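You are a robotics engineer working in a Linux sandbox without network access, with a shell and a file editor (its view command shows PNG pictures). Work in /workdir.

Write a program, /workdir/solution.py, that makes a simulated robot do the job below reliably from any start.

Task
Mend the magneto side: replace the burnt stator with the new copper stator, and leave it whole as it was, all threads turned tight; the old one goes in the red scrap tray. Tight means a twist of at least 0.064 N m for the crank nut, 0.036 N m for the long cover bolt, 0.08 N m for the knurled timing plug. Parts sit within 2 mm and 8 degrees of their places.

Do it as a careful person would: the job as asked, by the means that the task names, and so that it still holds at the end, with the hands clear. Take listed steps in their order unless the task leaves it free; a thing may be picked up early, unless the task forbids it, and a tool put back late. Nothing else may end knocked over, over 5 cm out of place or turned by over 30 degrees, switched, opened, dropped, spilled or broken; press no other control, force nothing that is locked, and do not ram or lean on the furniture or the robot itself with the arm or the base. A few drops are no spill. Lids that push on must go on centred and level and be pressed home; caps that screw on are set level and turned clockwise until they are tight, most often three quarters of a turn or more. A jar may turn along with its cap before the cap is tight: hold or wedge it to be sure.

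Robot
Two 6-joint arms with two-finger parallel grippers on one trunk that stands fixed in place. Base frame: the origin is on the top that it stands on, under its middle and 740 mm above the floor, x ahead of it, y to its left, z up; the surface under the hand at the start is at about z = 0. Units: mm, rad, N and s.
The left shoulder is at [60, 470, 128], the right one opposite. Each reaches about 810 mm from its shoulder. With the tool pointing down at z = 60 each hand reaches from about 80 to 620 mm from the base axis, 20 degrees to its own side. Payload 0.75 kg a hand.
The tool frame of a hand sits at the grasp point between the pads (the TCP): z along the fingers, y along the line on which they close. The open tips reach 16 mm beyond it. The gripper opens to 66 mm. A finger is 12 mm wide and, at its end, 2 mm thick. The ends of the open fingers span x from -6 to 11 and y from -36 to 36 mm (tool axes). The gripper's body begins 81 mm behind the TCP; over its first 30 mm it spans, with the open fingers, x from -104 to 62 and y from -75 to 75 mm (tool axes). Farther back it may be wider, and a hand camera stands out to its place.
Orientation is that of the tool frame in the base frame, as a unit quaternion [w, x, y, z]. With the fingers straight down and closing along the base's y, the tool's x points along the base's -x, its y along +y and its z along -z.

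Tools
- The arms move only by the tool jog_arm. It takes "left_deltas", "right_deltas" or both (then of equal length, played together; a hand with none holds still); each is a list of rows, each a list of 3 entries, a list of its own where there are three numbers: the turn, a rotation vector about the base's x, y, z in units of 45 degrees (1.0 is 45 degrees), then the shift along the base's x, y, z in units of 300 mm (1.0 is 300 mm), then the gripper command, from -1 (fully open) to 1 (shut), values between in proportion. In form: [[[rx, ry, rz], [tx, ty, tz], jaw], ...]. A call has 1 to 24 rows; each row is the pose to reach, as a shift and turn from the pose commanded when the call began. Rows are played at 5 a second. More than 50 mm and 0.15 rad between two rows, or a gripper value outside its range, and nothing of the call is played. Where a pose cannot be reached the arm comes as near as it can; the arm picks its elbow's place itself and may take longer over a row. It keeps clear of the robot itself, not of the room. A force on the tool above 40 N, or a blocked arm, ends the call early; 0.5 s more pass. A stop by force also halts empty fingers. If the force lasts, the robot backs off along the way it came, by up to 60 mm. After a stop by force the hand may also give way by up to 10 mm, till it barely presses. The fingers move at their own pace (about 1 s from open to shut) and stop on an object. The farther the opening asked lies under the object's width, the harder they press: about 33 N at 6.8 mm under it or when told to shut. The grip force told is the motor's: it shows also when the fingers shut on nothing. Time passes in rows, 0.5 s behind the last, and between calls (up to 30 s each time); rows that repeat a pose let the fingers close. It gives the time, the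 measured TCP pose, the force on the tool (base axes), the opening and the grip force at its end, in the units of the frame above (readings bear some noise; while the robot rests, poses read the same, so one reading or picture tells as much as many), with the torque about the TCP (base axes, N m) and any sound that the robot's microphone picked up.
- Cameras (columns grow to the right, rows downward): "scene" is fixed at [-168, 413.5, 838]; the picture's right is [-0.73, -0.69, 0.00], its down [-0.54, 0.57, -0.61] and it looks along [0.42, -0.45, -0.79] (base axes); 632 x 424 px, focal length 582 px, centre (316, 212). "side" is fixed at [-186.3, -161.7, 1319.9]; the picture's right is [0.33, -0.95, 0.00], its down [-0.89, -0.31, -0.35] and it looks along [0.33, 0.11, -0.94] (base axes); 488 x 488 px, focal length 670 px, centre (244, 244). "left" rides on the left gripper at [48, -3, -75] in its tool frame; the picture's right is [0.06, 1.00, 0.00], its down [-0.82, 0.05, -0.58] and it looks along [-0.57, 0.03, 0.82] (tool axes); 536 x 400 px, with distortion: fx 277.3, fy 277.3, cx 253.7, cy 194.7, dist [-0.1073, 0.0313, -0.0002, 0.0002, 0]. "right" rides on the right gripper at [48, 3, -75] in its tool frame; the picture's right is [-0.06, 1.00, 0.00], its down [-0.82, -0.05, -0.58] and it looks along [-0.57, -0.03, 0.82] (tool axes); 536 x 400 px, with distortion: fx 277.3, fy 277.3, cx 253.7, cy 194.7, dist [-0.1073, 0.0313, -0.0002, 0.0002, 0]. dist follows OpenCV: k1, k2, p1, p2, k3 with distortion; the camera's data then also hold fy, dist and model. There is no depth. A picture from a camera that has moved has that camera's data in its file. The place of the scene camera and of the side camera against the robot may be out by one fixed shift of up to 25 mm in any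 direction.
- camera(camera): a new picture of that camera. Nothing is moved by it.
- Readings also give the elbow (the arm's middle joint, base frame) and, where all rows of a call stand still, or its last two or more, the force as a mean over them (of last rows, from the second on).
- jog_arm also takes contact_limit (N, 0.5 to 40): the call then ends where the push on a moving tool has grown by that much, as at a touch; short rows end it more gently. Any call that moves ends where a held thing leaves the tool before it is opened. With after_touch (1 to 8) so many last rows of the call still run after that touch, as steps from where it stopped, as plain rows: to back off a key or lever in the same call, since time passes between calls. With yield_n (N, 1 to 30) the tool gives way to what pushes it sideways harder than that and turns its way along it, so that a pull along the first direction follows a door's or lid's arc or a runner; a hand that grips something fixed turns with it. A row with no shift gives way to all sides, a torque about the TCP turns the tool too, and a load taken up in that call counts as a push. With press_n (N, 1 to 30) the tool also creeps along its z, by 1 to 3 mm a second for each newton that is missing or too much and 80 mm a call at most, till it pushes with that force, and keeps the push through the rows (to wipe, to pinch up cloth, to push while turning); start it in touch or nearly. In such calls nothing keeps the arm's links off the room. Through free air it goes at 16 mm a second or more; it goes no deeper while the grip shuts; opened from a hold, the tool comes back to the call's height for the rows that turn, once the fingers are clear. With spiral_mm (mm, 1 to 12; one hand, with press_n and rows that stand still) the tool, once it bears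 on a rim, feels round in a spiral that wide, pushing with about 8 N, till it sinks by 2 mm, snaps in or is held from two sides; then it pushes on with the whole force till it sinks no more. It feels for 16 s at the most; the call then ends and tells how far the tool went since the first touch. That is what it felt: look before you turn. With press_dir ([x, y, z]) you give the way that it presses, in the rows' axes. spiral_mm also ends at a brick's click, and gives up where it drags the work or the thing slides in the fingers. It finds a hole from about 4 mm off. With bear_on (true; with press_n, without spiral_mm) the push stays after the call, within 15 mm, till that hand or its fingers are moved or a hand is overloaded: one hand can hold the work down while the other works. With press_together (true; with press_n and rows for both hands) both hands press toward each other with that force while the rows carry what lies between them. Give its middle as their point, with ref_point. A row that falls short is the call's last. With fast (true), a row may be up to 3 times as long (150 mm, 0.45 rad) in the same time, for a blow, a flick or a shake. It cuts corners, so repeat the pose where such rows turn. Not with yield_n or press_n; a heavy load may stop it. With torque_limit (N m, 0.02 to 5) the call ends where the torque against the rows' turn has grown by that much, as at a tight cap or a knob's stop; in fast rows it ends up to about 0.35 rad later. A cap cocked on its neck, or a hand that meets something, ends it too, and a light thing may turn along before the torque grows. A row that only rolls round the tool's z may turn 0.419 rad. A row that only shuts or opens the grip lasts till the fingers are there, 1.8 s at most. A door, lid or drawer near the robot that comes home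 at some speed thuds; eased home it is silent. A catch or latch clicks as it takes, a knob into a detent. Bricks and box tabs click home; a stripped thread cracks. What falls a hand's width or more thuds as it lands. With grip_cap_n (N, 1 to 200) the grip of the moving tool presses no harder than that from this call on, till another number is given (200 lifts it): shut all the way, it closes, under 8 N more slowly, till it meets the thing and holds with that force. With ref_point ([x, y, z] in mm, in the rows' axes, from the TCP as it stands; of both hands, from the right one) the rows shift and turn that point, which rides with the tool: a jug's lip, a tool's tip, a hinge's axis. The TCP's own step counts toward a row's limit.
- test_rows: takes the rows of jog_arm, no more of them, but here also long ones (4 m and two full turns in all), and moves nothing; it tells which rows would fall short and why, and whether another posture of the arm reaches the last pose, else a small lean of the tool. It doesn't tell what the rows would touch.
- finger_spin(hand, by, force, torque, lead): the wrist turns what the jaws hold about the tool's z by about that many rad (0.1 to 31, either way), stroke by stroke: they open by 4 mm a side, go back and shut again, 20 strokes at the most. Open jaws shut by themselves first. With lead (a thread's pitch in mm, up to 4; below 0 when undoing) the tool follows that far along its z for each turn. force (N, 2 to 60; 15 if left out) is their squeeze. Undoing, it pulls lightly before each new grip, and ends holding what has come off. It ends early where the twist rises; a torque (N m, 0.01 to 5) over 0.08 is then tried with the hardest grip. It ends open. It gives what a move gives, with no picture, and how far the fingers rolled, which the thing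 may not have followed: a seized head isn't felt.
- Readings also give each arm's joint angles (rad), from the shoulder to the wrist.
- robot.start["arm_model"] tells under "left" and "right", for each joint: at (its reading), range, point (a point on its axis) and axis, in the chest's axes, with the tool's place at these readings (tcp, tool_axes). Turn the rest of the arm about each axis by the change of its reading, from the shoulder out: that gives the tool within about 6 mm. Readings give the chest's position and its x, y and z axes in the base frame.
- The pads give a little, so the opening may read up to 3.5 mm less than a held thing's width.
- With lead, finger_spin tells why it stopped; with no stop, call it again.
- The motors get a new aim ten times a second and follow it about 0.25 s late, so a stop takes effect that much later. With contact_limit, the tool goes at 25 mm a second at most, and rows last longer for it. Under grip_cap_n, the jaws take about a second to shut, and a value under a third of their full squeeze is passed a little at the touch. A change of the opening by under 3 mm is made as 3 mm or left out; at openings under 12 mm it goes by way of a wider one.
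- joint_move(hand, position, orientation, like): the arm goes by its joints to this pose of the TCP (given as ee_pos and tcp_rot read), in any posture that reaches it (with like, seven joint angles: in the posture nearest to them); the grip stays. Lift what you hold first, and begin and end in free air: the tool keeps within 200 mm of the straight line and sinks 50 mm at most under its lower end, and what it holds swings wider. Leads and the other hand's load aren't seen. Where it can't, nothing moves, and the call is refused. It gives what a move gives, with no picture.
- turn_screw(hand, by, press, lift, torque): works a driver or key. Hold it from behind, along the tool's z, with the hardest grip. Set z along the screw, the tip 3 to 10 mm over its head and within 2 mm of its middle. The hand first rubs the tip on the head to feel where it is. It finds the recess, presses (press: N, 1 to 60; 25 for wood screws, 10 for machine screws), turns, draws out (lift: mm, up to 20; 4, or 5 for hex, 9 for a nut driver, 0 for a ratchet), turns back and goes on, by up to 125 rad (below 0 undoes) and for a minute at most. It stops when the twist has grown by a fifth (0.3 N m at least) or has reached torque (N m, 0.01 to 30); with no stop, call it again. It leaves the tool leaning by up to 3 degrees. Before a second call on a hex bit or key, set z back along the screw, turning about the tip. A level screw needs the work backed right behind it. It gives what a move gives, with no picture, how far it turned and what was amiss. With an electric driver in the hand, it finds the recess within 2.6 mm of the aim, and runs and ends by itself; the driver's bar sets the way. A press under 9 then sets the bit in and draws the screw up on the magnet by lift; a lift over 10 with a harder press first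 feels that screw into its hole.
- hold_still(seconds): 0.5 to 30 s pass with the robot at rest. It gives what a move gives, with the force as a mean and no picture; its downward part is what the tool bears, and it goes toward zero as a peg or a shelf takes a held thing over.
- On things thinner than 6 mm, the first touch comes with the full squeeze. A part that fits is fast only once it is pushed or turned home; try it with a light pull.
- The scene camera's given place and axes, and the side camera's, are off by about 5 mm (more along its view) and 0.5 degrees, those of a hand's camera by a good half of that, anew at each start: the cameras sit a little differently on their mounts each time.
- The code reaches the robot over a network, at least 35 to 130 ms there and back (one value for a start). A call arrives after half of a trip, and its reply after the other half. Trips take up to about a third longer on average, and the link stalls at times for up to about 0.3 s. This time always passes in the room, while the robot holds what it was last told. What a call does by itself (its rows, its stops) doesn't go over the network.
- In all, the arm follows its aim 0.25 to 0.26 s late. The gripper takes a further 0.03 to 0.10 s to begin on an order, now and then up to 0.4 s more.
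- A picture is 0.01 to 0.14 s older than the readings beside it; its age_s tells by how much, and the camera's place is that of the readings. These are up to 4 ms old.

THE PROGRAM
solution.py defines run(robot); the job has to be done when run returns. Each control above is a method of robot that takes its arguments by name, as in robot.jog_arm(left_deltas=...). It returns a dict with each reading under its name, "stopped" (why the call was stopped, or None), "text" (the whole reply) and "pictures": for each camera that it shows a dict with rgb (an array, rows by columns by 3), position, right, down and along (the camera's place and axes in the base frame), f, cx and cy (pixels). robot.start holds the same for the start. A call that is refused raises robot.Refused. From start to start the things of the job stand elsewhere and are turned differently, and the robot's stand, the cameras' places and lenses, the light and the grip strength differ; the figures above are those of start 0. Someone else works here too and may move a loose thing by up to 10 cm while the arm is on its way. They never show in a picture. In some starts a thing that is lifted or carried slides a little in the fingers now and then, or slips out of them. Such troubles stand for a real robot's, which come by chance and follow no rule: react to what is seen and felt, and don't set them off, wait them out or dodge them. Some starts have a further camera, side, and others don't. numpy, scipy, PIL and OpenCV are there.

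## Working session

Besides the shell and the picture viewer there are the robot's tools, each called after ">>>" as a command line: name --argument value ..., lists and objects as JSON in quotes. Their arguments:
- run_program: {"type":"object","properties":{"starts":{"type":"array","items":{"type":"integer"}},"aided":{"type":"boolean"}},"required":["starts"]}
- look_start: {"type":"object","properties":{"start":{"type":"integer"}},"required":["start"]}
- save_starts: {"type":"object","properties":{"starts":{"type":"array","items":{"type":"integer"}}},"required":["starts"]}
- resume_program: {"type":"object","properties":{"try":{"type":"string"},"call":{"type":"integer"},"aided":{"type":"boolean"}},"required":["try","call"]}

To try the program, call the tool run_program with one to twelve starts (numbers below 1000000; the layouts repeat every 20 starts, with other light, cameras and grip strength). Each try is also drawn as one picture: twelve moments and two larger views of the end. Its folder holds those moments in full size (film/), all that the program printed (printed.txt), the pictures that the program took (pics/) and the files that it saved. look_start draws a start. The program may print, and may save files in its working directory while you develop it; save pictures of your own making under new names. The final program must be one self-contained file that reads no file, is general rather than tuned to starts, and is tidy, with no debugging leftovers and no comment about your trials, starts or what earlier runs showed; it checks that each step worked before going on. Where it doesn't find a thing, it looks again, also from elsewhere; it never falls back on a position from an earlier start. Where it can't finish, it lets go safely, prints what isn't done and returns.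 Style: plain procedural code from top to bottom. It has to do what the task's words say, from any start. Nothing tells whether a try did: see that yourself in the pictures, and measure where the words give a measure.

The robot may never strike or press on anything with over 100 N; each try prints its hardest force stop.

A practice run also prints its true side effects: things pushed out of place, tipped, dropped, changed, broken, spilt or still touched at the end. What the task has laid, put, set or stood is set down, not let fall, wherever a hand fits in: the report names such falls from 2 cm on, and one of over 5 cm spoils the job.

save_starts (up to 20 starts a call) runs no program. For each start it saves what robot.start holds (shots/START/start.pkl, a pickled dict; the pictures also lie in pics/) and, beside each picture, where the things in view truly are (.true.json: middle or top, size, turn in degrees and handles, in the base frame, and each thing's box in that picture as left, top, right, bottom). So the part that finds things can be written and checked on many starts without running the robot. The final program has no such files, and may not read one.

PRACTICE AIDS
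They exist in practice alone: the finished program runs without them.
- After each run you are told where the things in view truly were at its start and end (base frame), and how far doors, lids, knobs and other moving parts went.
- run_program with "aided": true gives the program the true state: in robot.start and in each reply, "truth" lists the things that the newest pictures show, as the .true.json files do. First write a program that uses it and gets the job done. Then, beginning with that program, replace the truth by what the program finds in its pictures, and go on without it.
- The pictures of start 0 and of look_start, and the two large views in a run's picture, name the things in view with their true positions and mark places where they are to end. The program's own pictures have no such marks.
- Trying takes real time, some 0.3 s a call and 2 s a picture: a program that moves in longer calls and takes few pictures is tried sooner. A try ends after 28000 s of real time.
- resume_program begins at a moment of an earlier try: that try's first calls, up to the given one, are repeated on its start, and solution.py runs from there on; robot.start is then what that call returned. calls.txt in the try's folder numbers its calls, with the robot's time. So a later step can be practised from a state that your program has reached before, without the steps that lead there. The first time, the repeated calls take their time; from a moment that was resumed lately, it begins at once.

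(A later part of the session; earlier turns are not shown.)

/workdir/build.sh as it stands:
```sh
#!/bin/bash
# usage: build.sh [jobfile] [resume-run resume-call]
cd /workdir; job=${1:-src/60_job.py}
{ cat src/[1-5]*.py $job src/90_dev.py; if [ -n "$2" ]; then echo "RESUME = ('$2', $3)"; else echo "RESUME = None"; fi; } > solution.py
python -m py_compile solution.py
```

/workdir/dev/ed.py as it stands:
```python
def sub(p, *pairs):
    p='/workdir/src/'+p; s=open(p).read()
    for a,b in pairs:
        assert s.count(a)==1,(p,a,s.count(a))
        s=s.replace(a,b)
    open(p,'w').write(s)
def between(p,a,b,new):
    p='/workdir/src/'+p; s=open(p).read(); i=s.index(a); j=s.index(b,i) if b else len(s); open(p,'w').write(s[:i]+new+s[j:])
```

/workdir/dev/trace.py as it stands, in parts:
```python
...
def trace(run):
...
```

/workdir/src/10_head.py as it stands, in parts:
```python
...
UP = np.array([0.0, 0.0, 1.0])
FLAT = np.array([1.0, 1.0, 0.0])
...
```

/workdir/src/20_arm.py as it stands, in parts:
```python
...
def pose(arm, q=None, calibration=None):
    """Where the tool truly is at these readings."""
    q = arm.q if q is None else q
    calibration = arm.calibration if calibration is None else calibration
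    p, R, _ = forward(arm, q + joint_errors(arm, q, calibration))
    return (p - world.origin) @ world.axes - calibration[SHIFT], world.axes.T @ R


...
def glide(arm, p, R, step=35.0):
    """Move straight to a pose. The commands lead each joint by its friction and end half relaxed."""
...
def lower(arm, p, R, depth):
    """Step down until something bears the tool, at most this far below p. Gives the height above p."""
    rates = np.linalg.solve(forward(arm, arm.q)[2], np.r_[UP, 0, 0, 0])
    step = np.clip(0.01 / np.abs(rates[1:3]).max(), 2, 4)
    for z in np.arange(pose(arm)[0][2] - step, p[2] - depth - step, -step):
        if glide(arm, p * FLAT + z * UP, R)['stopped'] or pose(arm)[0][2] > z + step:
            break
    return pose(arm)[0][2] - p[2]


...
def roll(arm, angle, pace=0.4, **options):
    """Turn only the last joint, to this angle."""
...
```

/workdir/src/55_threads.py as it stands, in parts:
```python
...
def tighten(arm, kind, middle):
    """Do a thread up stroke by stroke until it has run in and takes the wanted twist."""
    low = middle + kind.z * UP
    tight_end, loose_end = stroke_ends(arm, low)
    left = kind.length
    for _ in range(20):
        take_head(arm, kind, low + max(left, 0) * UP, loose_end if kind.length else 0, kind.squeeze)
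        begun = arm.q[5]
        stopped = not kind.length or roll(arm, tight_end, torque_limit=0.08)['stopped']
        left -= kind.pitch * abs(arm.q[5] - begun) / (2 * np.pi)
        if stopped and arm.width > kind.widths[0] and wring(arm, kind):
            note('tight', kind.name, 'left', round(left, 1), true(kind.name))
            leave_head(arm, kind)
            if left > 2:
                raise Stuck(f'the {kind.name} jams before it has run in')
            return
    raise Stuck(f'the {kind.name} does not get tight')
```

```bash
cd /workdir; cat > /tmp/w/s4.py <<'E'
import pickle,glob,collections,sys,numpy as np,os
sys.path.insert(0,'/workdir/dev'); from trace import trace
for r in sys.argv[1:]:
    T=trace(os.path.basename(r)); last={}; heldsince={}
    for x in T:
        held=x['left']['held'] or x['right']['held']
        for o in x['truth'] or []:
            if 'centre' not in o or 'bolt' in o['name'] or 'plug' in o['name']: continue
            n=o['name']; c=np.array(o['centre'])
            mine=held and held.split()[0] in n
            if n in last and not mine and not last[n][1] and np.hypot(*(c-last[n][0])[:2])>6: print(os.path.basename(r),x['call'],last[n][2],n,last[n][0],c,x['stack'][1:5])
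            last[n]=(c,mine,x['call'])
E
python /tmp/w/s4.py runs/036_* runs/035_* | grep -v Stopped | cut -c1-200; grep -h "tight " runs/036_*/log.txt | awk '{print $4,$5,$7}' | sort | uniq -c | awk '{printf "%s;", $0}' | tr -s ' '
```

```text
036_start108 331 331 hollow dowel [309. 110.  60.] [175. 100.  60.] ['jaws', 'grip_mounted', 'handle', 'put_aside']
036_start108 332 331 hollow dowel [175. 100.  60.] [309. 110.  60.] ['send', 'glide', 'go', 'grip_mounted']
036_start108 332 332 hollow dowel [309. 110.  60.] [175. 100.  60.] ['send', 'glide', 'go', 'grip_mounted']
036_start108 333 332 hollow dowel [175. 100.  60.] [309. 110.  60.] ['send', 'settle', 'go', 'grip_mounted']
036_start108 333 333 hollow dowel [309. 110.  60.] [175. 100.  60.] ['send', 'settle', 'go', 'grip_mounted']
036_start108 334 333 hollow dowel [175. 100.  60.] [309. 110.  60.] ['send', 'glide', 'go', 'grip_mounted']
036_start108 334 334 hollow dowel [309. 110.  60.] [175. 100.  60.] ['send', 'glide', 'go', 'grip_mounted']
036_start108 335 334 hollow dowel [175. 100.  60.] [309. 110.  60.] ['send', 'settle', 'go', 'grip_mounted']
036_start108 335 335 hollow dowel [309. 110.  60.] [175. 100.  60.] ['send', 'settle', 'go', 'grip_mounted']
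036_start108 336 335 hollow dowel [175. 100.  60.] [309. 110.  60.] ['send', 'settle', 'go', 'grip_mounted']
036_start108 336 336 hollow dowel [309. 110.  60.] [175. 100.  60.] ['send', 'settle', 'go', 'grip_mounted']
036_start108 337 336 hollow dowel [175. 100.  60.] [309. 110.  60.] ['send', 'settle', 'go', 'grip_mounted']
036_start108 337 337 hollow dowel [309. 110.  60.] [175. 100.  60.] ['send', 'settle', 'go', 'grip_mounted']
036_start108 338 337 hollow dowel [175. 100.  60.] [309. 110.  60.] ['send', 'settle', 'go', 'grip_mounted']
036_start108 338 338 hollow dowel [309. 110.  60.] [175. 100.  60.] ['send', 'settle', 'go', 'grip_mounted']
036_start108 339 338 hollow dowel [175. 100.  60.] [309. 110.  60.] ['jaws', 'shut_on', 'grip_mounted', 'handle']
036_start108 339 339 hollow dowel [309. 110.  60.] [175. 100.  60.] ['jaws', 'shut_on', 'grip_mounted', 'handle']
036_start108 340 339 hollow dowel [175. 100.  60.] [309. 110.  60.] ['send', 'glide', 'lift_off', 'handle']
036_start108 340 340 hollow dowel [309. 110.  60.] [175. 100.  60.] ['send', 'glide', 'lift_off', 'handle']
036_start108 341 340 hollow dowel [175. 100.  60.] [309. 110.  60.] ['send', 'glide', 'lift_off', 'handle']
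036_start108 341 341 hollow dowel [309. 110.  60.] [175. 100.  60.] ['send', 'glide', 'lift_off', 'handle']
036_start108 342 341 hollow dowel [175. 100.  60.] [309. 110.  60.] ['send', 'glide', 'travel', 'set_down']
036_start108 342 342 hollow dowel [309. 110.  60.] [175. 100.  60.] ['send', 'glide', 'travel', 'set_down']
036_start108 343 342 hollow dowel [175. 100.  60.] [309. 110.  60.] ['send', 'glide', 'travel', 'set_down']
036_start108 343 343 hollow dowel [309. 110.  60.] [175. 100.  60.] ['send', 'glide', 'travel', 'set_down']
036_start108 344 343 hollow dowel [175. 100.  60.] [309. 110.  60.] ['send', 'glide', 'lower', 'set_down']
036_start108 344 344 hollow dowel [309. 110.  60.] [175. 100.  60.] ['send', 'glide', 'lower', 'set_down']
036_start108 345 344 hollow dowel [175. 100.  60.] [309. 110.  60.] ['send', 'glide', 'lower', 'set_down']
036_start108 345 345 hollow dowel [309. 110.  60.] [175. 100.  60.] ['send', 'glide', 'lower', 'set_down']
036_start108 346 345 hollow dowel [175. 100.  60.] [309. 110.  60.] ['send', 'glide', 'lower', 'set_down']
036_start108 346 346 hollow dowel [309. 110.  60.] [175. 100.  60.] ['send', 'glide', 'lower', 'set_down']
036_start108 347 346 hollow dowel [175. 100.  60.] [309. 110.  60.] ['send', 'glide', 'lower', 'set_down']
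036_start108 347 347 hollow dowel [309. 110.  60.] [175. 100.  60.] ['send', 'glide', 'lower', 'set_down']
036_start108 348 347 hollow dowel [175. 100.  60.] [309. 110.  60.] ['send', 'glide', 'lower', 'set_down']
036_start108 348 348 hollow dowel [309. 110.  60.] [175. 100.  60.] ['send', 'glide', 'lower', 'set_down']
036_start108 349 348 hollow dowel [175. 100.  60.] [309. 110.  60.] ['release', 'set_down', '<lambda>', 'handle']
036_start108 349 349 hollow dowel [309. 110.  60.] [175. 100.  60.] ['release', 'set_down', '<lambda>', 'handle']
036_start108 350 349 hollow dowel [175. 100.  60.] [309. 110.  60.] ['jaws', 'release', 'set_down', '<lambda>']
036_start108 350 350 hollow dowel [309. 110.  60.] [175. 100.  60.] ['jaws', 'release', 'set_down', '<lambda>']
036_start108 351 350 hollow dowel [175. 100.  60.] [309. 110.  60.] ['send', 'glide', 'rise', 'set_down']
036_start108 351 351 hollow dowel [309. 110.  60.] [175. 100.  60.] ['send', 'glide', 'rise', 'set_down']
036_start108 352 351 hollow dowel [175. 100.  60.] [309. 110.  60.] ['jaws', 'grip_mounted', 'handle', 'put_aside']
036_start108 352 352 hollow dowel [309. 110.  60.] [175. 100.  60.] ['jaws', 'grip_mounted', 'handle', 'put_aside']
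036_start108 353 352 hollow dowel [175. 100.  60.] [309. 110.  60.] ['send', 'glide', 'travel', 'grip_mounted']
036_start108 353 353 hollow dowel [309. 110.  60.] [175. 100.  60.] ['send', 'glide', 'travel', 'grip_mounted']
036_start108 354 353 hollow dowel [175. 100.  60.] [309. 110.  60.] ['send', 'glide', 'travel', 'grip_mounted']
036_start108 354 354 hollow dowel [309. 110.  60.] [175. 100.  60.] ['send', 'glide', 'travel', 'grip_mounted']
036_start108 355 354 hollow dowel [175. 100.  60.] [309. 110.  60.] ['send', 'glide', 'travel', 'grip_mounted']
036_start108 355 355 hollow dowel [309. 110.  60.] [175. 100.  60.] ['send', 'glide', 'travel', 'grip_mounted']
036_start108 357 355 hollow dowel [175. 100.  60.] [309. 110.  60.] ['jaws', 'grip_mounted', 'handle', 'put_aside']
036_start108 389 387 hollow dowel [309. 110.  60.] [175. 100.  60.] ['jaws', 'grip_mounted', 'handle']
036_start108 393 391 hollow dowel [175. 100.  60.] [309. 110.  60.] ['jaws', 'grip_mounted', 'handle']
036_start108 393 393 hollow dowel [309. 110.  60.] [175. 100.  60.] ['jaws', 'grip_mounted', 'handle']
036_start108 393 387 oil seal [270. -72.  55.] [245.  60.  55.] ['jaws', 'grip_mounted', 'handle']
036_start108 393 393 oil seal [245.  60.  55.] [270. -72.  55.] ['jaws', 'grip_mounted', 'handle']
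036_start108 394 393 hollow dowel [175. 100.  60.] [309. 110.  60.] ['send', 'glide', 'go', 'grip_mounted']
036_start108 394 394 hollow dowel [309. 110.  60.] [175. 100.  60.] ['send', 'glide', 'go', 'grip_mounted']
036_start108 394 393 oil seal [270. -72.  55.] [245.  60.  55.] ['send', 'glide', 'go', 'grip_mounted']
036_start108 394 394 oil seal [245.  60.  55.] [270. -72.  55.] ['send', 'glide', 'go', 'grip_mounted']
036_start108 395 394 hollow dowel [175. 100.  60.] [309. 110.  60.] ['send', 'settle', 'go', 'grip_mounted']
036_start108 395 395 hollow dowel [309. 110.  60.] [175. 100.  60.] ['send', 'settle', 'go', 'grip_mounted']
036_start108 395 394 oil seal [270. -72.  55.] [245.  60.  55.] ['send', 'settle', 'go', 'grip_mounted']
036_start108 395 395 oil seal [245.  60.  55.] [270. -72.  55.] ['send', 'settle', 'go', 'grip_mounted']
036_start108 396 395 hollow dowel [175. 100.  60.] [309. 110.  60.] ['send', 'settle', 'go', 'grip_mounted']
036_start108 396 396 hollow dowel [309. 110.  60.] [175. 100.  60.] ['send', 'settle', 'go', 'grip_mounted']
036_start108 396 395 oil seal [270. -72.  55.] [245.  60.  55.] ['send', 'settle', 'go', 'grip_mounted']
036_start108 396 396 oil seal [245.  60.  55.] [270. -72.  55.] ['send', 'settle', 'go', 'grip_mounted']
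036_start108 397 396 hollow dowel [175. 100.  60.] [309. 110.  60.] ['send', 'settle', 'go', 'grip_mounted']
036_start108 397 397 hollow dowel [309. 110.  60.] [175. 100.  60.] ['send', 'settle', 'go', 'grip_mounted']
036_start108 397 396 oil seal [270. -72.  55.] [245.  60.  55.] ['send', 'settle', 'go', 'grip_mounted']
036_start108 397 397 oil seal [245.  60.  55.] [270. -72.  55.] ['send', 'settle', 'go', 'grip_mounted']
036_start108 398 397 hollow dowel [175. 100.  60.] [309. 110.  60.] ['send', 'glide', 'go', 'grip_mounted']
036_start108 398 398 hollow dowel [309. 110.  60.] [175. 100.  60.] ['send', 'glide', 'go', 'grip_mounted']
036_start108 398 397 oil seal [270. -72.  55.] [245.  60.  55.] ['send', 'glide', 'go', 'grip_mounted']
036_start108 398 398 oil seal [245.  60.  55.] [270. -72.  55.] ['send', 'glide', 'go', 'grip_mounted']
036_start108 399 398 hollow dowel [175. 100.  60.] [309. 110.  60.] ['send', 'settle', 'go', 'grip_mounted']
036_start108 399 399 hollow dowel [309. 110.  60.] [175. 100.  60.] ['send', 'settle', 'go', 'grip_mounted']
036_start108 399 398 oil seal [270. -72.  55.] [245.  60.  55.] ['send', 'settle', 'go', 'grip_mounted']
036_start108 399 399 oil seal [245.  60.  55.] [270. -72.  55.] ['send', 'settle', 'go', 'grip_mounted']
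036_start108 400 399 hollow dowel [175. 100.  60.] [309. 110.  60.] ['send', 'settle', 'go', 'grip_mounted']
036_start108 400 400 hollow dowel [309. 110.  60.] [175. 100.  60.] ['send', 'settle', 'go', 'grip_mounted']
036_start108 400 399 oil seal [270. -72.  55.] [245.  60.  55.] ['send', 'settle', 'go', 'grip_mounted']
036_start108 400 400 oil seal [245.  60.  55.] [270. -72.  55.] ['send', 'settle', 'go', 'grip_mounted']
036_start108 401 400 hollow dowel [175. 100.  60.] [309. 110.  60.] ['jaws', 'shut_on', 'grip_mounted', 'handle']
036_start108 401 401 hollow dowel [309. 110.  60.] [175. 100.  60.] ['jaws', 'shut_on', 'grip_mounted', 'handle']
036_start108 401 400 oil seal [270. -72.  55.] [245.  60.  55.] ['jaws', 'shut_on', 'grip_mounted', 'handle']
036_start108 401 401 oil seal [245.  60.  55.] [270. -72.  55.] ['jaws', 'shut_on', 'grip_mounted', 'handle']
036_start108 402 401 hollow dowel [175. 100.  60.] [309. 110.  60.] ['send', 'glide', 'lift_off', 'handle']
036_start108 402 402 hollow dowel [309. 110.  60.] [175. 100.  60.] ['send', 'glide', 'lift_off', 'handle']
036_start108 402 401 oil seal [270. -72.  55.] [245.  60.  55.] ['send', 'glide', 'lift_off', 'handle']
036_start108 402 402 oil seal [245.  60.  55.] [270. -72.  55.] ['send', 'glide', 'lift_off', 'handle']
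036_start108 403 402 hollow dowel [175. 100.  60.] [309. 110.  60.] ['send', 'glide', 'lift_off', 'handle']
036_start108 403 403 hollow dowel [309. 110.  60.] [175. 100.  60.] ['send', 'glide', 'lift_off', 'handle']
036_start108 403 402 oil seal [270. -72.  55.] [245.  60.  55.] ['send', 'glide', 'lift_off', 'handle']
036_start108 403 403 oil seal [245.  60.  55.] [270. -72.  55.] ['send', 'glide', 'lift_off', 'handle']
036_start108 404 403 hollow dowel [175. 100.  60.] [309. 110.  60.] ['send', 'glide', 'lift_off', 'handle']
036_start108 404 404 hollow dowel [309. 110.  60.] [175. 100.  60.] ['send', 'glide', 'lift_off', 'handle']
036_start108 404 403 oil seal [270. -72.  55.] [245.  60.  55.] ['send', 'glide', 'lift_off', 'handle']
036_start108 404 404 oil seal [245.  60.  55.] [270. -72.  55.] ['send', 'glide', 'lift_off', 'handle']
036_start108 405 404 hollow dowel [175. 100.  60.] [309. 110.  60.] ['send', 'glide', 'travel', 'deliver']
036_start108 405 405 hollow dowel [309. 110.  60.] [175. 100.  60.] ['send', 'glide', 'travel', 'deliver']
036_start108 405 404 oil seal [270. -72.  55.] [245.  60.  55.] ['send', 'glide', 'travel', 'deliver']
036_start108 405 405 oil seal [245.  60.  55.] [270. -72.  55.] ['send', 'glide', 'travel', 'deliver']
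036_start108 406 405 hollow dowel [175. 100.  60.] [309. 110.  60.] ['send', 'glide', 'travel', 'deliver']
036_start108 406 406 hollow dowel [309. 110.  60.] [175. 100.  60.] ['send', 'glide', 'travel', 'deliver']
036_start108 406 405 oil seal [270. -72.  55.] [245.  60.  55.] ['send', 'glide', 'travel', 'deliver']
036_start108 406 406 oil seal [245.  60.  55.] [270. -72.  55.] ['send', 'glide', 'travel', 'deliver']
036_start108 408 406 hollow dowel [175. 100.  60.] [309. 110.  60.] ['send', 'glide', 'travel', 'set_down']
036_start108 408 406 oil seal [270. -72.  55.] [245.  60.  55.] ['send', 'glide', 'travel', 'set_down']
036_start108 426 426 hollow dowel [309. 110.  60.] [175. 100.  60.] ['jaws', 'find', 'handle']
036_start108 427 426 hollow dowel [175. 100.  60.] [309. 110.  60.] ['send', 'glide', 'travel', 'look_at']
036_start108 427 427 hollow dowel [309. 110.  60.] [175. 100.  60.] ['send', 'glide', 'travel', 'look_at']
036_start108 428 427 hollow dowel [175. 100.  60.] [309. 110.  60.] ['send', 'glide', 'travel', 'look_at']
036_start108 428 428 hollow dowel [309. 110.  60.] [175. 100.  60.] ['send', 'glide', 'travel', 'look_at']
036_start108 430 428 hollow dowel [175. 100.  60.] [309. 110.  60.] ['send', 'glide', 'travel', 'grip_loose']
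036_start108 430 430 hollow dowel [309. 110.  60.] [175. 100.  60.] ['send', 'glide', 'travel', 'grip_loose']
036_start108 430 430 oil seal [245.  60.  55.] [270. -72.  55.] ['send', 'glide', 'travel', 'grip_loose']
036_start108 431 430 hollow dowel [175. 100.  60.] [309. 110.  60.] ['send', 'glide', 'travel', 'grip_loose']
036_start108 431 431 hollow dowel [309. 110.  60.] [175. 100.  60.] ['send', 'glide', 'travel', 'grip_loose']
036_start108 431 430 oil seal [270. -72.  55.] [245.  60.  55.] ['send', 'glide', 'travel', 'grip_loose']
036_start108 431 431 oil seal [245.  60.  55.] [270. -72.  55.] ['send', 'glide', 'travel', 'grip_loose']
036_start108 433 431 hollow dowel [175. 100.  60.] [309. 110.  60.] ['jaws', 'grip_loose', 'handle']
036_start108 433 431 oil seal [270. -72.  55.] [245.  60.  55.] ['jaws', 'grip_loose', 'handle']
036_start108 463 463 hollow dowel [309. 110.  60.] [175. 100.  60.] ['send', 'glide', 'travel', 'grip_loose']
036_start108 463 463 oil seal [245.  60.  55.] [270. -72.  55.] ['send', 'glide', 'travel', 'grip_loose']
036_start108 464 463 hollow dowel [175. 100.  60.] [309. 110.  60.] ['send', 'glide', 'travel', 'grip_loose']
036_start108 464 464 hollow dowel [309. 110.  60.] [175. 100.  60.] ['send', 'glide', 'travel', 'grip_loose']
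036_start108 464 463 oil seal [270. -72.  55.] [245.  60.  55.] ['send', 'glide', 'travel', 'grip_loose']
036_start108 464 464 oil seal [245.  60.  55.] [270. -72.  55.] ['send', 'glide', 'travel', 'grip_loose']
036_start108 466 464 hollow dowel [175. 100.  60.] [309. 110.  60.] ['jaws', 'grip_loose', 'handle']
036_start108 466 466 hollow dowel [309. 110.  60.] [175. 100.  60.] ['jaws', 'grip_loose', 'handle']
036_start108 466 464 oil seal [270. -72.  55.] [245.  60.  55.] ['jaws', 'grip_loose', 'handle']
036_start108 466 466 oil seal [245.  60.  55.] [270. -72.  55.] ['jaws', 'grip_loose', 'handle']
036_start108 467 466 hollow dowel [175. 100.  60.] [309. 110.  60.] ['send', 'glide', 'go', 'grip_loose']
036_start108 467 467 hollow dowel [309. 110.  60.] [175. 100.  60.] ['send', 'glide', 'go', 'grip_loose']
036_start108 467 466 oil seal [270. -72.  55.] [245.  60.  55.] ['send', 'glide', 'go', 'grip_loose']
036_start108 467 467 oil seal [245.  60.  55.] [270. -72.  55.] ['send', 'glide', 'go', 'grip_loose']
036_start108 469 467 hollow dowel [175. 100.  60.] [309. 110.  60.] ['send', 'glide', 'go', 'grip_loose']
036_start108 469 469 hollow dowel [309. 110.  60.] [175. 100.  60.] ['send', 'glide', 'go', 'grip_loose']
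036_start108 469 467 oil seal [270. -72.  55.] [245.  60.  55.] ['send', 'glide', 'go', 'grip_loose']
< truncated lines 141-10409 >
....  55.] ['jaws', 'find', 'handle']
035_start107 374 374 oil seal [195. -40.  55.] [ 220. -172.   55.] ['jaws', 'find', 'handle']
035_start107 375 374 hollow dowel [125.   0.  60.] [259.  10.  60.] ['send', 'glide', 'travel', 'look_at']
035_start107 375 375 hollow dowel [259.  10.  60.] [125.   0.  60.] ['send', 'glide', 'travel', 'look_at']
035_start107 375 374 oil seal [ 220. -172.   55.] [195. -40.  55.] ['send', 'glide', 'travel', 'look_at']
035_start107 375 375 oil seal [195. -40.  55.] [ 220. -172.   55.] ['send', 'glide', 'travel', 'look_at']
035_start107 376 375 hollow dowel [125.   0.  60.] [259.  10.  60.] ['send', 'glide', 'travel', 'look_at']
035_start107 376 376 hollow dowel [259.  10.  60.] [125.   0.  60.] ['send', 'glide', 'travel', 'look_at']
035_start107 376 375 oil seal [ 220. -172.   55.] [195. -40.  55.] ['send', 'glide', 'travel', 'look_at']
035_start107 376 376 oil seal [195. -40.  55.] [ 220. -172.   55.] ['send', 'glide', 'travel', 'look_at']
035_start107 378 376 hollow dowel [125.   0.  60.] [259.  10.  60.] ['send', 'glide', 'travel', 'grip_loose']
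035_start107 378 378 hollow dowel [259.  10.  60.] [125.   0.  60.] ['send', 'glide', 'travel', 'grip_loose']
035_start107 378 376 oil seal [ 220. -172.   55.] [195. -40.  55.] ['send', 'glide', 'travel', 'grip_loose']
035_start107 378 378 oil seal [195. -40.  55.] [ 220. -172.   55.] ['send', 'glide', 'travel', 'grip_loose']
035_start107 379 378 hollow dowel [125.   0.  60.] [259.  10.  60.] ['send', 'glide', 'travel', 'grip_loose']
035_start107 379 379 hollow dowel [259.  10.  60.] [125.   0.  60.] ['send', 'glide', 'travel', 'grip_loose']
035_start107 379 378 oil seal [ 220. -172.   55.] [195. -40.  55.] ['send', 'glide', 'travel', 'grip_loose']
035_start107 379 379 oil seal [195. -40.  55.] [ 220. -172.   55.] ['send', 'glide', 'travel', 'grip_loose']
035_start107 381 379 hollow dowel [125.   0.  60.] [259.  10.  60.] ['jaws', 'grip_loose', 'handle']
035_start107 381 381 hollow dowel [259.  10.  60.] [125.   0.  60.] ['jaws', 'grip_loose', 'handle']
035_start107 381 379 oil seal [ 220. -172.   55.] [195. -40.  55.] ['jaws', 'grip_loose', 'handle']
035_start107 381 381 oil seal [195. -40.  55.] [ 220. -172.   55.] ['jaws', 'grip_loose', 'handle']
035_start107 382 381 hollow dowel [125.   0.  60.] [259.  10.  60.] ['send', 'glide', 'go', 'grip_loose']
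035_start107 382 382 hollow dowel [259.  10.  60.] [125.   0.  60.] ['send', 'glide', 'go', 'grip_loose']
035_start107 382 381 oil seal [ 220. -172.   55.] [195. -40.  55.] ['send', 'glide', 'go', 'grip_loose']
035_start107 382 382 oil seal [195. -40.  55.] [ 220. -172.   55.] ['send', 'glide', 'go', 'grip_loose']
035_start107 384 382 hollow dowel [125.   0.  60.] [259.  10.  60.] ['send', 'glide', 'go', 'grip_loose']
035_start107 384 384 hollow dowel [259.  10.  60.] [125.   0.  60.] ['send', 'glide', 'go', 'grip_loose']
035_start107 384 382 oil seal [ 220. -172.   55.] [195. -40.  55.] ['send', 'glide', 'go', 'grip_loose']
035_start107 384 384 oil seal [195. -40.  55.] [ 220. -172.   55.] ['send', 'glide', 'go', 'grip_loose']
035_start107 385 384 hollow dowel [125.   0.  60.] [259.  10.  60.] ['jaws', 'shut_on', 'grip_loose', 'handle']
035_start107 385 385 hollow dowel [259.  10.  60.] [125.   0.  60.] ['jaws', 'shut_on', 'grip_loose', 'handle']
035_start107 385 384 oil seal [ 220. -172.   55.] [195. -40.  55.] ['jaws', 'shut_on', 'grip_loose', 'handle']
035_start107 385 385 oil seal [195. -40.  55.] [ 220. -172.   55.] ['jaws', 'shut_on', 'grip_loose', 'handle']
035_start107 387 385 hollow dowel [125.   0.  60.] [259.  10.  60.] ['send', 'glide', 'lift_off', 'handle']
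035_start107 387 387 hollow dowel [259.  10.  60.] [125.   0.  60.] ['send', 'glide', 'lift_off', 'handle']
035_start107 387 385 oil seal [ 220. -172.   55.] [195. -40.  55.] ['send', 'glide', 'lift_off', 'handle']
035_start107 387 387 oil seal [195. -40.  55.] [ 220. -172.   55.] ['send', 'glide', 'lift_off', 'handle']
035_start107 388 387 hollow dowel [125.   0.  60.] [259.  10.  60.] ['send', 'glide', 'lift_off', 'handle']
035_start107 388 388 hollow dowel [259.  10.  60.] [125.   0.  60.] ['send', 'glide', 'lift_off', 'handle']
035_start107 388 387 oil seal [ 220. -172.   55.] [195. -40.  55.] ['send', 'glide', 'lift_off', 'handle']
035_start107 388 388 oil seal [195. -40.  55.] [ 220. -172.   55.] ['send', 'glide', 'lift_off', 'handle']
035_start107 389 388 hollow dowel [125.   0.  60.] [259.  10.  60.] ['send', 'glide', 'lift_off', 'handle']
035_start107 389 389 hollow dowel [259.  10.  60.] [125.   0.  60.] ['send', 'glide', 'lift_off', 'handle']
035_start107 389 388 oil seal [ 220. -172.   55.] [195. -40.  55.] ['send', 'glide', 'lift_off', 'handle']
035_start107 389 389 oil seal [195. -40.  55.] [ 220. -172.   55.] ['send', 'glide', 'lift_off', 'handle']
035_start107 390 389 hollow dowel [125.   0.  60.] [259.  10.  60.] ['send', 'glide', 'travel', 'deliver']
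035_start107 390 390 hollow dowel [259.  10.  60.] [125.   0.  60.] ['send', 'glide', 'travel', 'deliver']
035_start107 390 389 oil seal [ 220. -172.   55.] [195. -40.  55.] ['send', 'glide', 'travel', 'deliver']
035_start107 390 390 oil seal [195. -40.  55.] [ 220. -172.   55.] ['send', 'glide', 'travel', 'deliver']
035_start107 391 390 hollow dowel [125.   0.  60.] [259.  10.  60.] ['send', 'glide', 'travel', 'deliver']
035_start107 391 391 hollow dowel [259.  10.  60.] [125.   0.  60.] ['send', 'glide', 'travel', 'deliver']
035_start107 391 390 oil seal [ 220. -172.   55.] [195. -40.  55.] ['send', 'glide', 'travel', 'deliver']
035_start107 391 391 oil seal [195. -40.  55.] [ 220. -172.   55.] ['send', 'glide', 'travel', 'deliver']
035_start107 392 391 hollow dowel [125.   0.  60.] [259.  10.  60.] ['send', 'glide', 'travel', 'deliver']
035_start107 392 392 hollow dowel [259.  10.  60.] [125.   0.  60.] ['send', 'glide', 'travel', 'deliver']
035_start107 392 391 oil seal [ 220. -172.   55.] [195. -40.  55.] ['send', 'glide', 'travel', 'deliver']
035_start107 392 392 oil seal [195. -40.  55.] [ 220. -172.   55.] ['send', 'glide', 'travel', 'deliver']
035_start107 394 392 hollow dowel [125.   0.  60.] [259.  10.  60.] ['send', 'glide', 'travel', 'deliver']
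035_start107 412 412 hollow dowel [259.  10.  60.] [125.   0.  60.] ['jaws', 'find', 'handle']
035_start107 412 410 oil seal [ 220. -172.   55.] [195. -40.  55.] ['jaws', 'find', 'handle']
035_start107 412 412 oil seal [195. -40.  55.] [ 220. -172.   55.] ['jaws', 'find', 'handle']
035_start107 413 412 hollow dowel [125.   0.  60.] [259.  10.  60.] ['send', 'glide', 'travel', 'look_at']
035_start107 413 413 hollow dowel [259.  10.  60.] [125.   0.  60.] ['send', 'glide', 'travel', 'look_at']
035_start107 413 412 oil seal [ 220. -172.   55.] [195. -40.  55.] ['send', 'glide', 'travel', 'look_at']
035_start107 413 413 oil seal [195. -40.  55.] [ 220. -172.   55.] ['send', 'glide', 'travel', 'look_at']
035_start107 414 413 hollow dowel [125.   0.  60.] [259.  10.  60.] ['send', 'glide', 'travel', 'look_at']
035_start107 414 414 hollow dowel [259.  10.  60.] [125.   0.  60.] ['send', 'glide', 'travel', 'look_at']
035_start107 414 413 oil seal [ 220. -172.   55.] [195. -40.  55.] ['send', 'glide', 'travel', 'look_at']
035_start107 414 414 oil seal [195. -40.  55.] [ 220. -172.   55.] ['send', 'glide', 'travel', 'look_at']
035_start107 416 414 hollow dowel [125.   0.  60.] [259.  10.  60.] ['send', 'glide', 'travel', 'grip_loose']
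035_start107 416 416 hollow dowel [259.  10.  60.] [125.   0.  60.] ['send', 'glide', 'travel', 'grip_loose']
035_start107 416 414 oil seal [ 220. -172.   55.] [195. -40.  55.] ['send', 'glide', 'travel', 'grip_loose']
035_start107 416 416 oil seal [195. -40.  55.] [ 220. -172.   55.] ['send', 'glide', 'travel', 'grip_loose']
035_start107 417 416 hollow dowel [125.   0.  60.] [259.  10.  60.] ['send', 'glide', 'travel', 'grip_loose']
035_start107 417 417 hollow dowel [259.  10.  60.] [125.   0.  60.] ['send', 'glide', 'travel', 'grip_loose']
035_start107 417 416 oil seal [ 220. -172.   55.] [195. -40.  55.] ['send', 'glide', 'travel', 'grip_loose']
035_start107 417 417 oil seal [195. -40.  55.] [ 220. -172.   55.] ['send', 'glide', 'travel', 'grip_loose']
035_start107 419 417 oil seal [ 220. -172.   55.] [195. -40.  55.] ['jaws', 'grip_loose', 'handle']
035_start107 428 417 hollow dowel [125.   0.  60.] [259.  10.  60.] ['send', 'glide', 'go', 'thread_on']
035_start107 428 428 hollow dowel [259.  10.  60.] [125.   0.  60.] ['send', 'glide', 'go', 'thread_on']
035_start107 429 428 hollow dowel [125.   0.  60.] [259.  10.  60.] ['send', 'settle', 'go', 'thread_on']
035_start107 429 429 hollow dowel [259.  10.  60.] [125.   0.  60.] ['send', 'settle', 'go', 'thread_on']
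035_start107 430 429 hollow dowel [125.   0.  60.] [259.  10.  60.] ['send', 'glide', 'go', 'thread_on']
035_start107 430 430 hollow dowel [259.  10.  60.] [125.   0.  60.] ['send', 'glide', 'go', 'thread_on']
035_start107 431 430 hollow dowel [125.   0.  60.] [259.  10.  60.] ['send', 'glide', 'lower', 'thread_on']
035_start107 431 431 hollow dowel [259.  10.  60.] [125.   0.  60.] ['send', 'glide', 'lower', 'thread_on']
035_start107 432 431 hollow dowel [125.   0.  60.] [259.  10.  60.] ['send', 'glide', 'lower', 'thread_on']
035_start107 432 432 hollow dowel [259.  10.  60.] [125.   0.  60.] ['send', 'glide', 'lower', 'thread_on']
035_start107 433 432 hollow dowel [125.   0.  60.] [259.  10.  60.] ['send', 'glide', 'lower', 'thread_on']
035_start107 433 433 hollow dowel [259.  10.  60.] [125.   0.  60.] ['send', 'glide', 'lower', 'thread_on']
035_start107 434 433 hollow dowel [125.   0.  60.] [259.  10.  60.] ['send', 'glide', 'lower', 'thread_on']
035_start107 434 434 hollow dowel [259.  10.  60.] [125.   0.  60.] ['send', 'glide', 'lower', 'thread_on']
035_start107 435 434 hollow dowel [125.   0.  60.] [259.  10.  60.] ['send', 'glide', 'lower', 'thread_on']
035_start107 435 435 hollow dowel [259.  10.  60.] [125.   0.  60.] ['send', 'glide', 'lower', 'thread_on']
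035_start107 436 435 hollow dowel [125.   0.  60.] [259.  10.  60.] ['send', 'glide', 'lower', 'thread_on']
035_start107 436 436 hollow dowel [259.  10.  60.] [125.   0.  60.] ['send', 'glide', 'lower', 'thread_on']
035_start107 437 436 hollow dowel [125.   0.  60.] [259.  10.  60.] ['send', 'press', 'deliver', 'handle']
035_start107 437 437 hollow dowel [259.  10.  60.] [125.   0.  60.] ['send', 'press', 'deliver', 'handle']
035_start107 438 437 hollow dowel [125.   0.  60.] [259.  10.  60.] ['send', 'press', 'deliver', 'handle']
035_start107 438 438 hollow dowel [259.  10.  60.] [125.   0.  60.] ['send', 'press', 'deliver', 'handle']
035_start107 439 438 hollow dowel [125.   0.  60.] [259.  10.  60.] ['release', 'let_go_in_place', 'deliver', 'handle']
035_start107 439 439 hollow dowel [259.  10.  60.] [125.   0.  60.] ['release', 'let_go_in_place', 'deliver', 'handle']
035_start107 440 439 hollow dowel [125.   0.  60.] [259.  10.  60.] ['jaws', 'release', 'let_go_in_place', 'deliver']
035_start107 440 440 hollow dowel [259.  10.  60.] [125.   0.  60.] ['jaws', 'release', 'let_go_in_place', 'deliver']
035_start107 441 440 hollow dowel [125.   0.  60.] [259.  10.  60.] ['send', 'glide', 'rise', 'let_go_in_place']
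035_start107 441 441 hollow dowel [259.  10.  60.] [125.   0.  60.] ['send', 'glide', 'rise', 'let_go_in_place']
035_start107 442 441 hollow dowel [125.   0.  60.] [259.  10.  60.] ['jaws', 'let_go_in_place', 'deliver', 'handle']
035_start107 442 442 hollow dowel [259.  10.  60.] [125.   0.  60.] ['jaws', 'let_go_in_place', 'deliver', 'handle']
035_start107 444 442 hollow dowel [125.   0.  60.] [259.  10.  60.] ['jaws', 'find', 'handle', 'refit']
035_start107 444 444 hollow dowel [259.  10.  60.] [125.   0.  60.] ['jaws', 'find', 'handle', 'refit']
035_start107 444 444 oil seal [195. -40.  55.] [ 220. -172.   55.] ['jaws', 'find', 'handle', 'refit']
035_start107 445 444 hollow dowel [125.   0.  60.] [259.  10.  60.] ['send', 'glide', 'travel', 'look_at']
035_start107 445 445 hollow dowel [259.  10.  60.] [125.   0.  60.] ['send', 'glide', 'travel', 'look_at']
035_start107 445 444 oil seal [ 220. -172.   55.] [195. -40.  55.] ['send', 'glide', 'travel', 'look_at']
035_start107 445 445 oil seal [195. -40.  55.] [ 220. -172.   55.] ['send', 'glide', 'travel', 'look_at']
035_start107 446 445 hollow dowel [125.   0.  60.] [259.  10.  60.] ['send', 'glide', 'travel', 'look_at']
035_start107 446 446 hollow dowel [259.  10.  60.] [125.   0.  60.] ['send', 'glide', 'travel', 'look_at']
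035_start107 446 445 oil seal [ 220. -172.   55.] [195. -40.  55.] ['send', 'glide', 'travel', 'look_at']
035_start107 446 446 oil seal [195. -40.  55.] [ 220. -172.   55.] ['send', 'glide', 'travel', 'look_at']
035_start107 447 446 hollow dowel [125.   0.  60.] [259.  10.  60.] ['send', 'glide', 'travel', 'look_at']
035_start107 447 447 hollow dowel [259.  10.  60.] [125.   0.  60.] ['send', 'glide', 'travel', 'look_at']
035_start107 447 446 oil seal [ 220. -172.   55.] [195. -40.  55.] ['send', 'glide', 'travel', 'look_at']
035_start107 447 447 oil seal [195. -40.  55.] [ 220. -172.   55.] ['send', 'glide', 'travel', 'look_at']
035_start107 480 447 hollow dowel [125.   0.  60.] [259.  10.  60.] ['jaws', 'find', 'handle', 'refit']
035_start107 485 485 hollow dowel [259.  10.  60.] [125.   0.  60.] ['send', 'glide', 'travel', 'grip_loose']
035_start107 486 485 hollow dowel [125.   0.  60.] [259.  10.  60.] ['send', 'glide', 'travel', 'grip_loose']
035_start107 486 486 hollow dowel [259.  10.  60.] [125.   0.  60.] ['send', 'glide', 'travel', 'grip_loose']
035_start107 487 486 hollow dowel [125.   0.  60.] [259.  10.  60.] ['send', 'glide', 'travel', 'grip_loose']
035_start107 487 487 hollow dowel [259.  10.  60.] [125.   0.  60.] ['send', 'glide', 'travel', 'grip_loose']
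035_start107 516 487 hollow dowel [125.   0.  60.] [259.  10.  60.] ['jaws', 'find', 'handle']
035_start107 516 516 hollow dowel [259.  10.  60.] [125.   0.  60.] ['jaws', 'find', 'handle']
035_start107 517 516 hollow dowel [125.   0.  60.] [259.  10.  60.] ['send', 'glide', 'travel', 'look_at']
035_start107 517 517 hollow dowel [259.  10.  60.] [125.   0.  60.] ['send', 'glide', 'travel', 'look_at']
035_start107 518 517 hollow dowel [125.   0.  60.] [259.  10.  60.] ['send', 'glide', 'travel', 'look_at']
035_start107 518 518 hollow dowel [259.  10.  60.] [125.   0.  60.] ['send', 'glide', 'travel', 'look_at']
035_start107 519 518 hollow dowel [125.   0.  60.] [259.  10.  60.] ['send', 'glide', 'travel', 'look_at']
035_start107 519 519 hollow dowel [259.  10.  60.] [125.   0.  60.] ['send', 'glide', 'travel', 'look_at']
 1 cover bolt -0.2; 2 cover bolt -0.3; 1 cover bolt -1.1; 1 cover bolt 0.0; 2 cover bolt 0.1; 7 cover bolt 0.2; 10 cover bolt 0.3; 2 cover bolt 0.4; 2 cover bolt 0.5; 2 cover bolt 0.7; 1 cover bolt 0.8; 1 crank nut -0.3; 5 crank nut -0.4; 4 crank nut -0.5; 2 crank nut -0.6; 10 timing plug 0.0;
```

```bash
cd /workdir; sed -i "s/or 'plug' in o\['name'\]: continue/or any(k in o['name'] for k in ('plug','dowel','seal')): continue/" /tmp/w/s4.py; python /tmp/w/s4.py runs/036_* runs/035_* | grep -v Stopped | cut -c1-150 | head -14
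python - <<'E'
exec(open('dev/ed.py').read())
sub('20_arm.py',('''        if glide(arm, p * FLAT + z * UP, R)['stopped'] or pose(arm)[0][2] > z + step:
            break
''','''        reply = glide(arm, p * FLAT + z * UP, R)
        if reply['stopped'] or pose(arm)[0][2] > z + step * (0.5 if reply[arm.name + '_force'][2] > 12 else 1):
            break
'''))
sub('55_threads.py',("roll(arm, tight_end, torque_limit=0.08)['stopped']","roll(arm, tight_end, 0.4 if left > 1.7 else 0.15, torque_limit=0.08)['stopped']"))
E
./build.sh
```

```text
036_start109 455 454 copper stator [  34. -246.    8.] [  46. -189.    8.] ['send', 'glide', 'go', 'grip_loose']
036_start114 512 511 thick washer [ 85. 129.   2.] [118. 215.   2.] ['send', 'glide', 'go', 'grip_loose']
036_start127 696 386 burnt stator [195. -40.  66.] [226. 133.  12.] ['jaws', 'take_head', 'tighten']
035_start106 462 461 small flywheel [ 355. -505.   19.] [ 326. -559.   19.] ['send', 'glide', 'travel', 'grip_loose']
035_start106 676 376 burnt stator [245. -40.  66.] [178. 213.  12.] ['jaws', 'take_head', 'tighten']
```

```bash
cd /workdir; ls; ls src dev; wc -l src/*.py solution.py
```

```text
__pycache__
build.sh
dev
pics
runs
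shots
solution.py
src
start0
dev:
a16.py
base0.py
cal0.pkl
cal0.py
ed.py
fitcase.py
fitcase2.py
fitfinger.py
job_cal.py
job_cover.py
lib1.py
models.py
mont.py
off.py
plot.py
rd.py
reg1.pkl
reg2.pkl
sfm.py
sh.py
trace.py
vis0.py

src:
10_head.py
20_arm.py
30_vision.py
40_calib.py
45_bench.py
50_parts.py
55_threads.py
60_job.py
90_dev.py
    91 src/10_head.py
   308 src/20_arm.py
   323 src/30_vision.py
   146 src/40_calib.py
   144 src/45_bench.py
   337 src/50_parts.py
   111 src/55_threads.py
   231 src/60_job.py
    48 src/90_dev.py
  1740 solution.py
  3479 total
```

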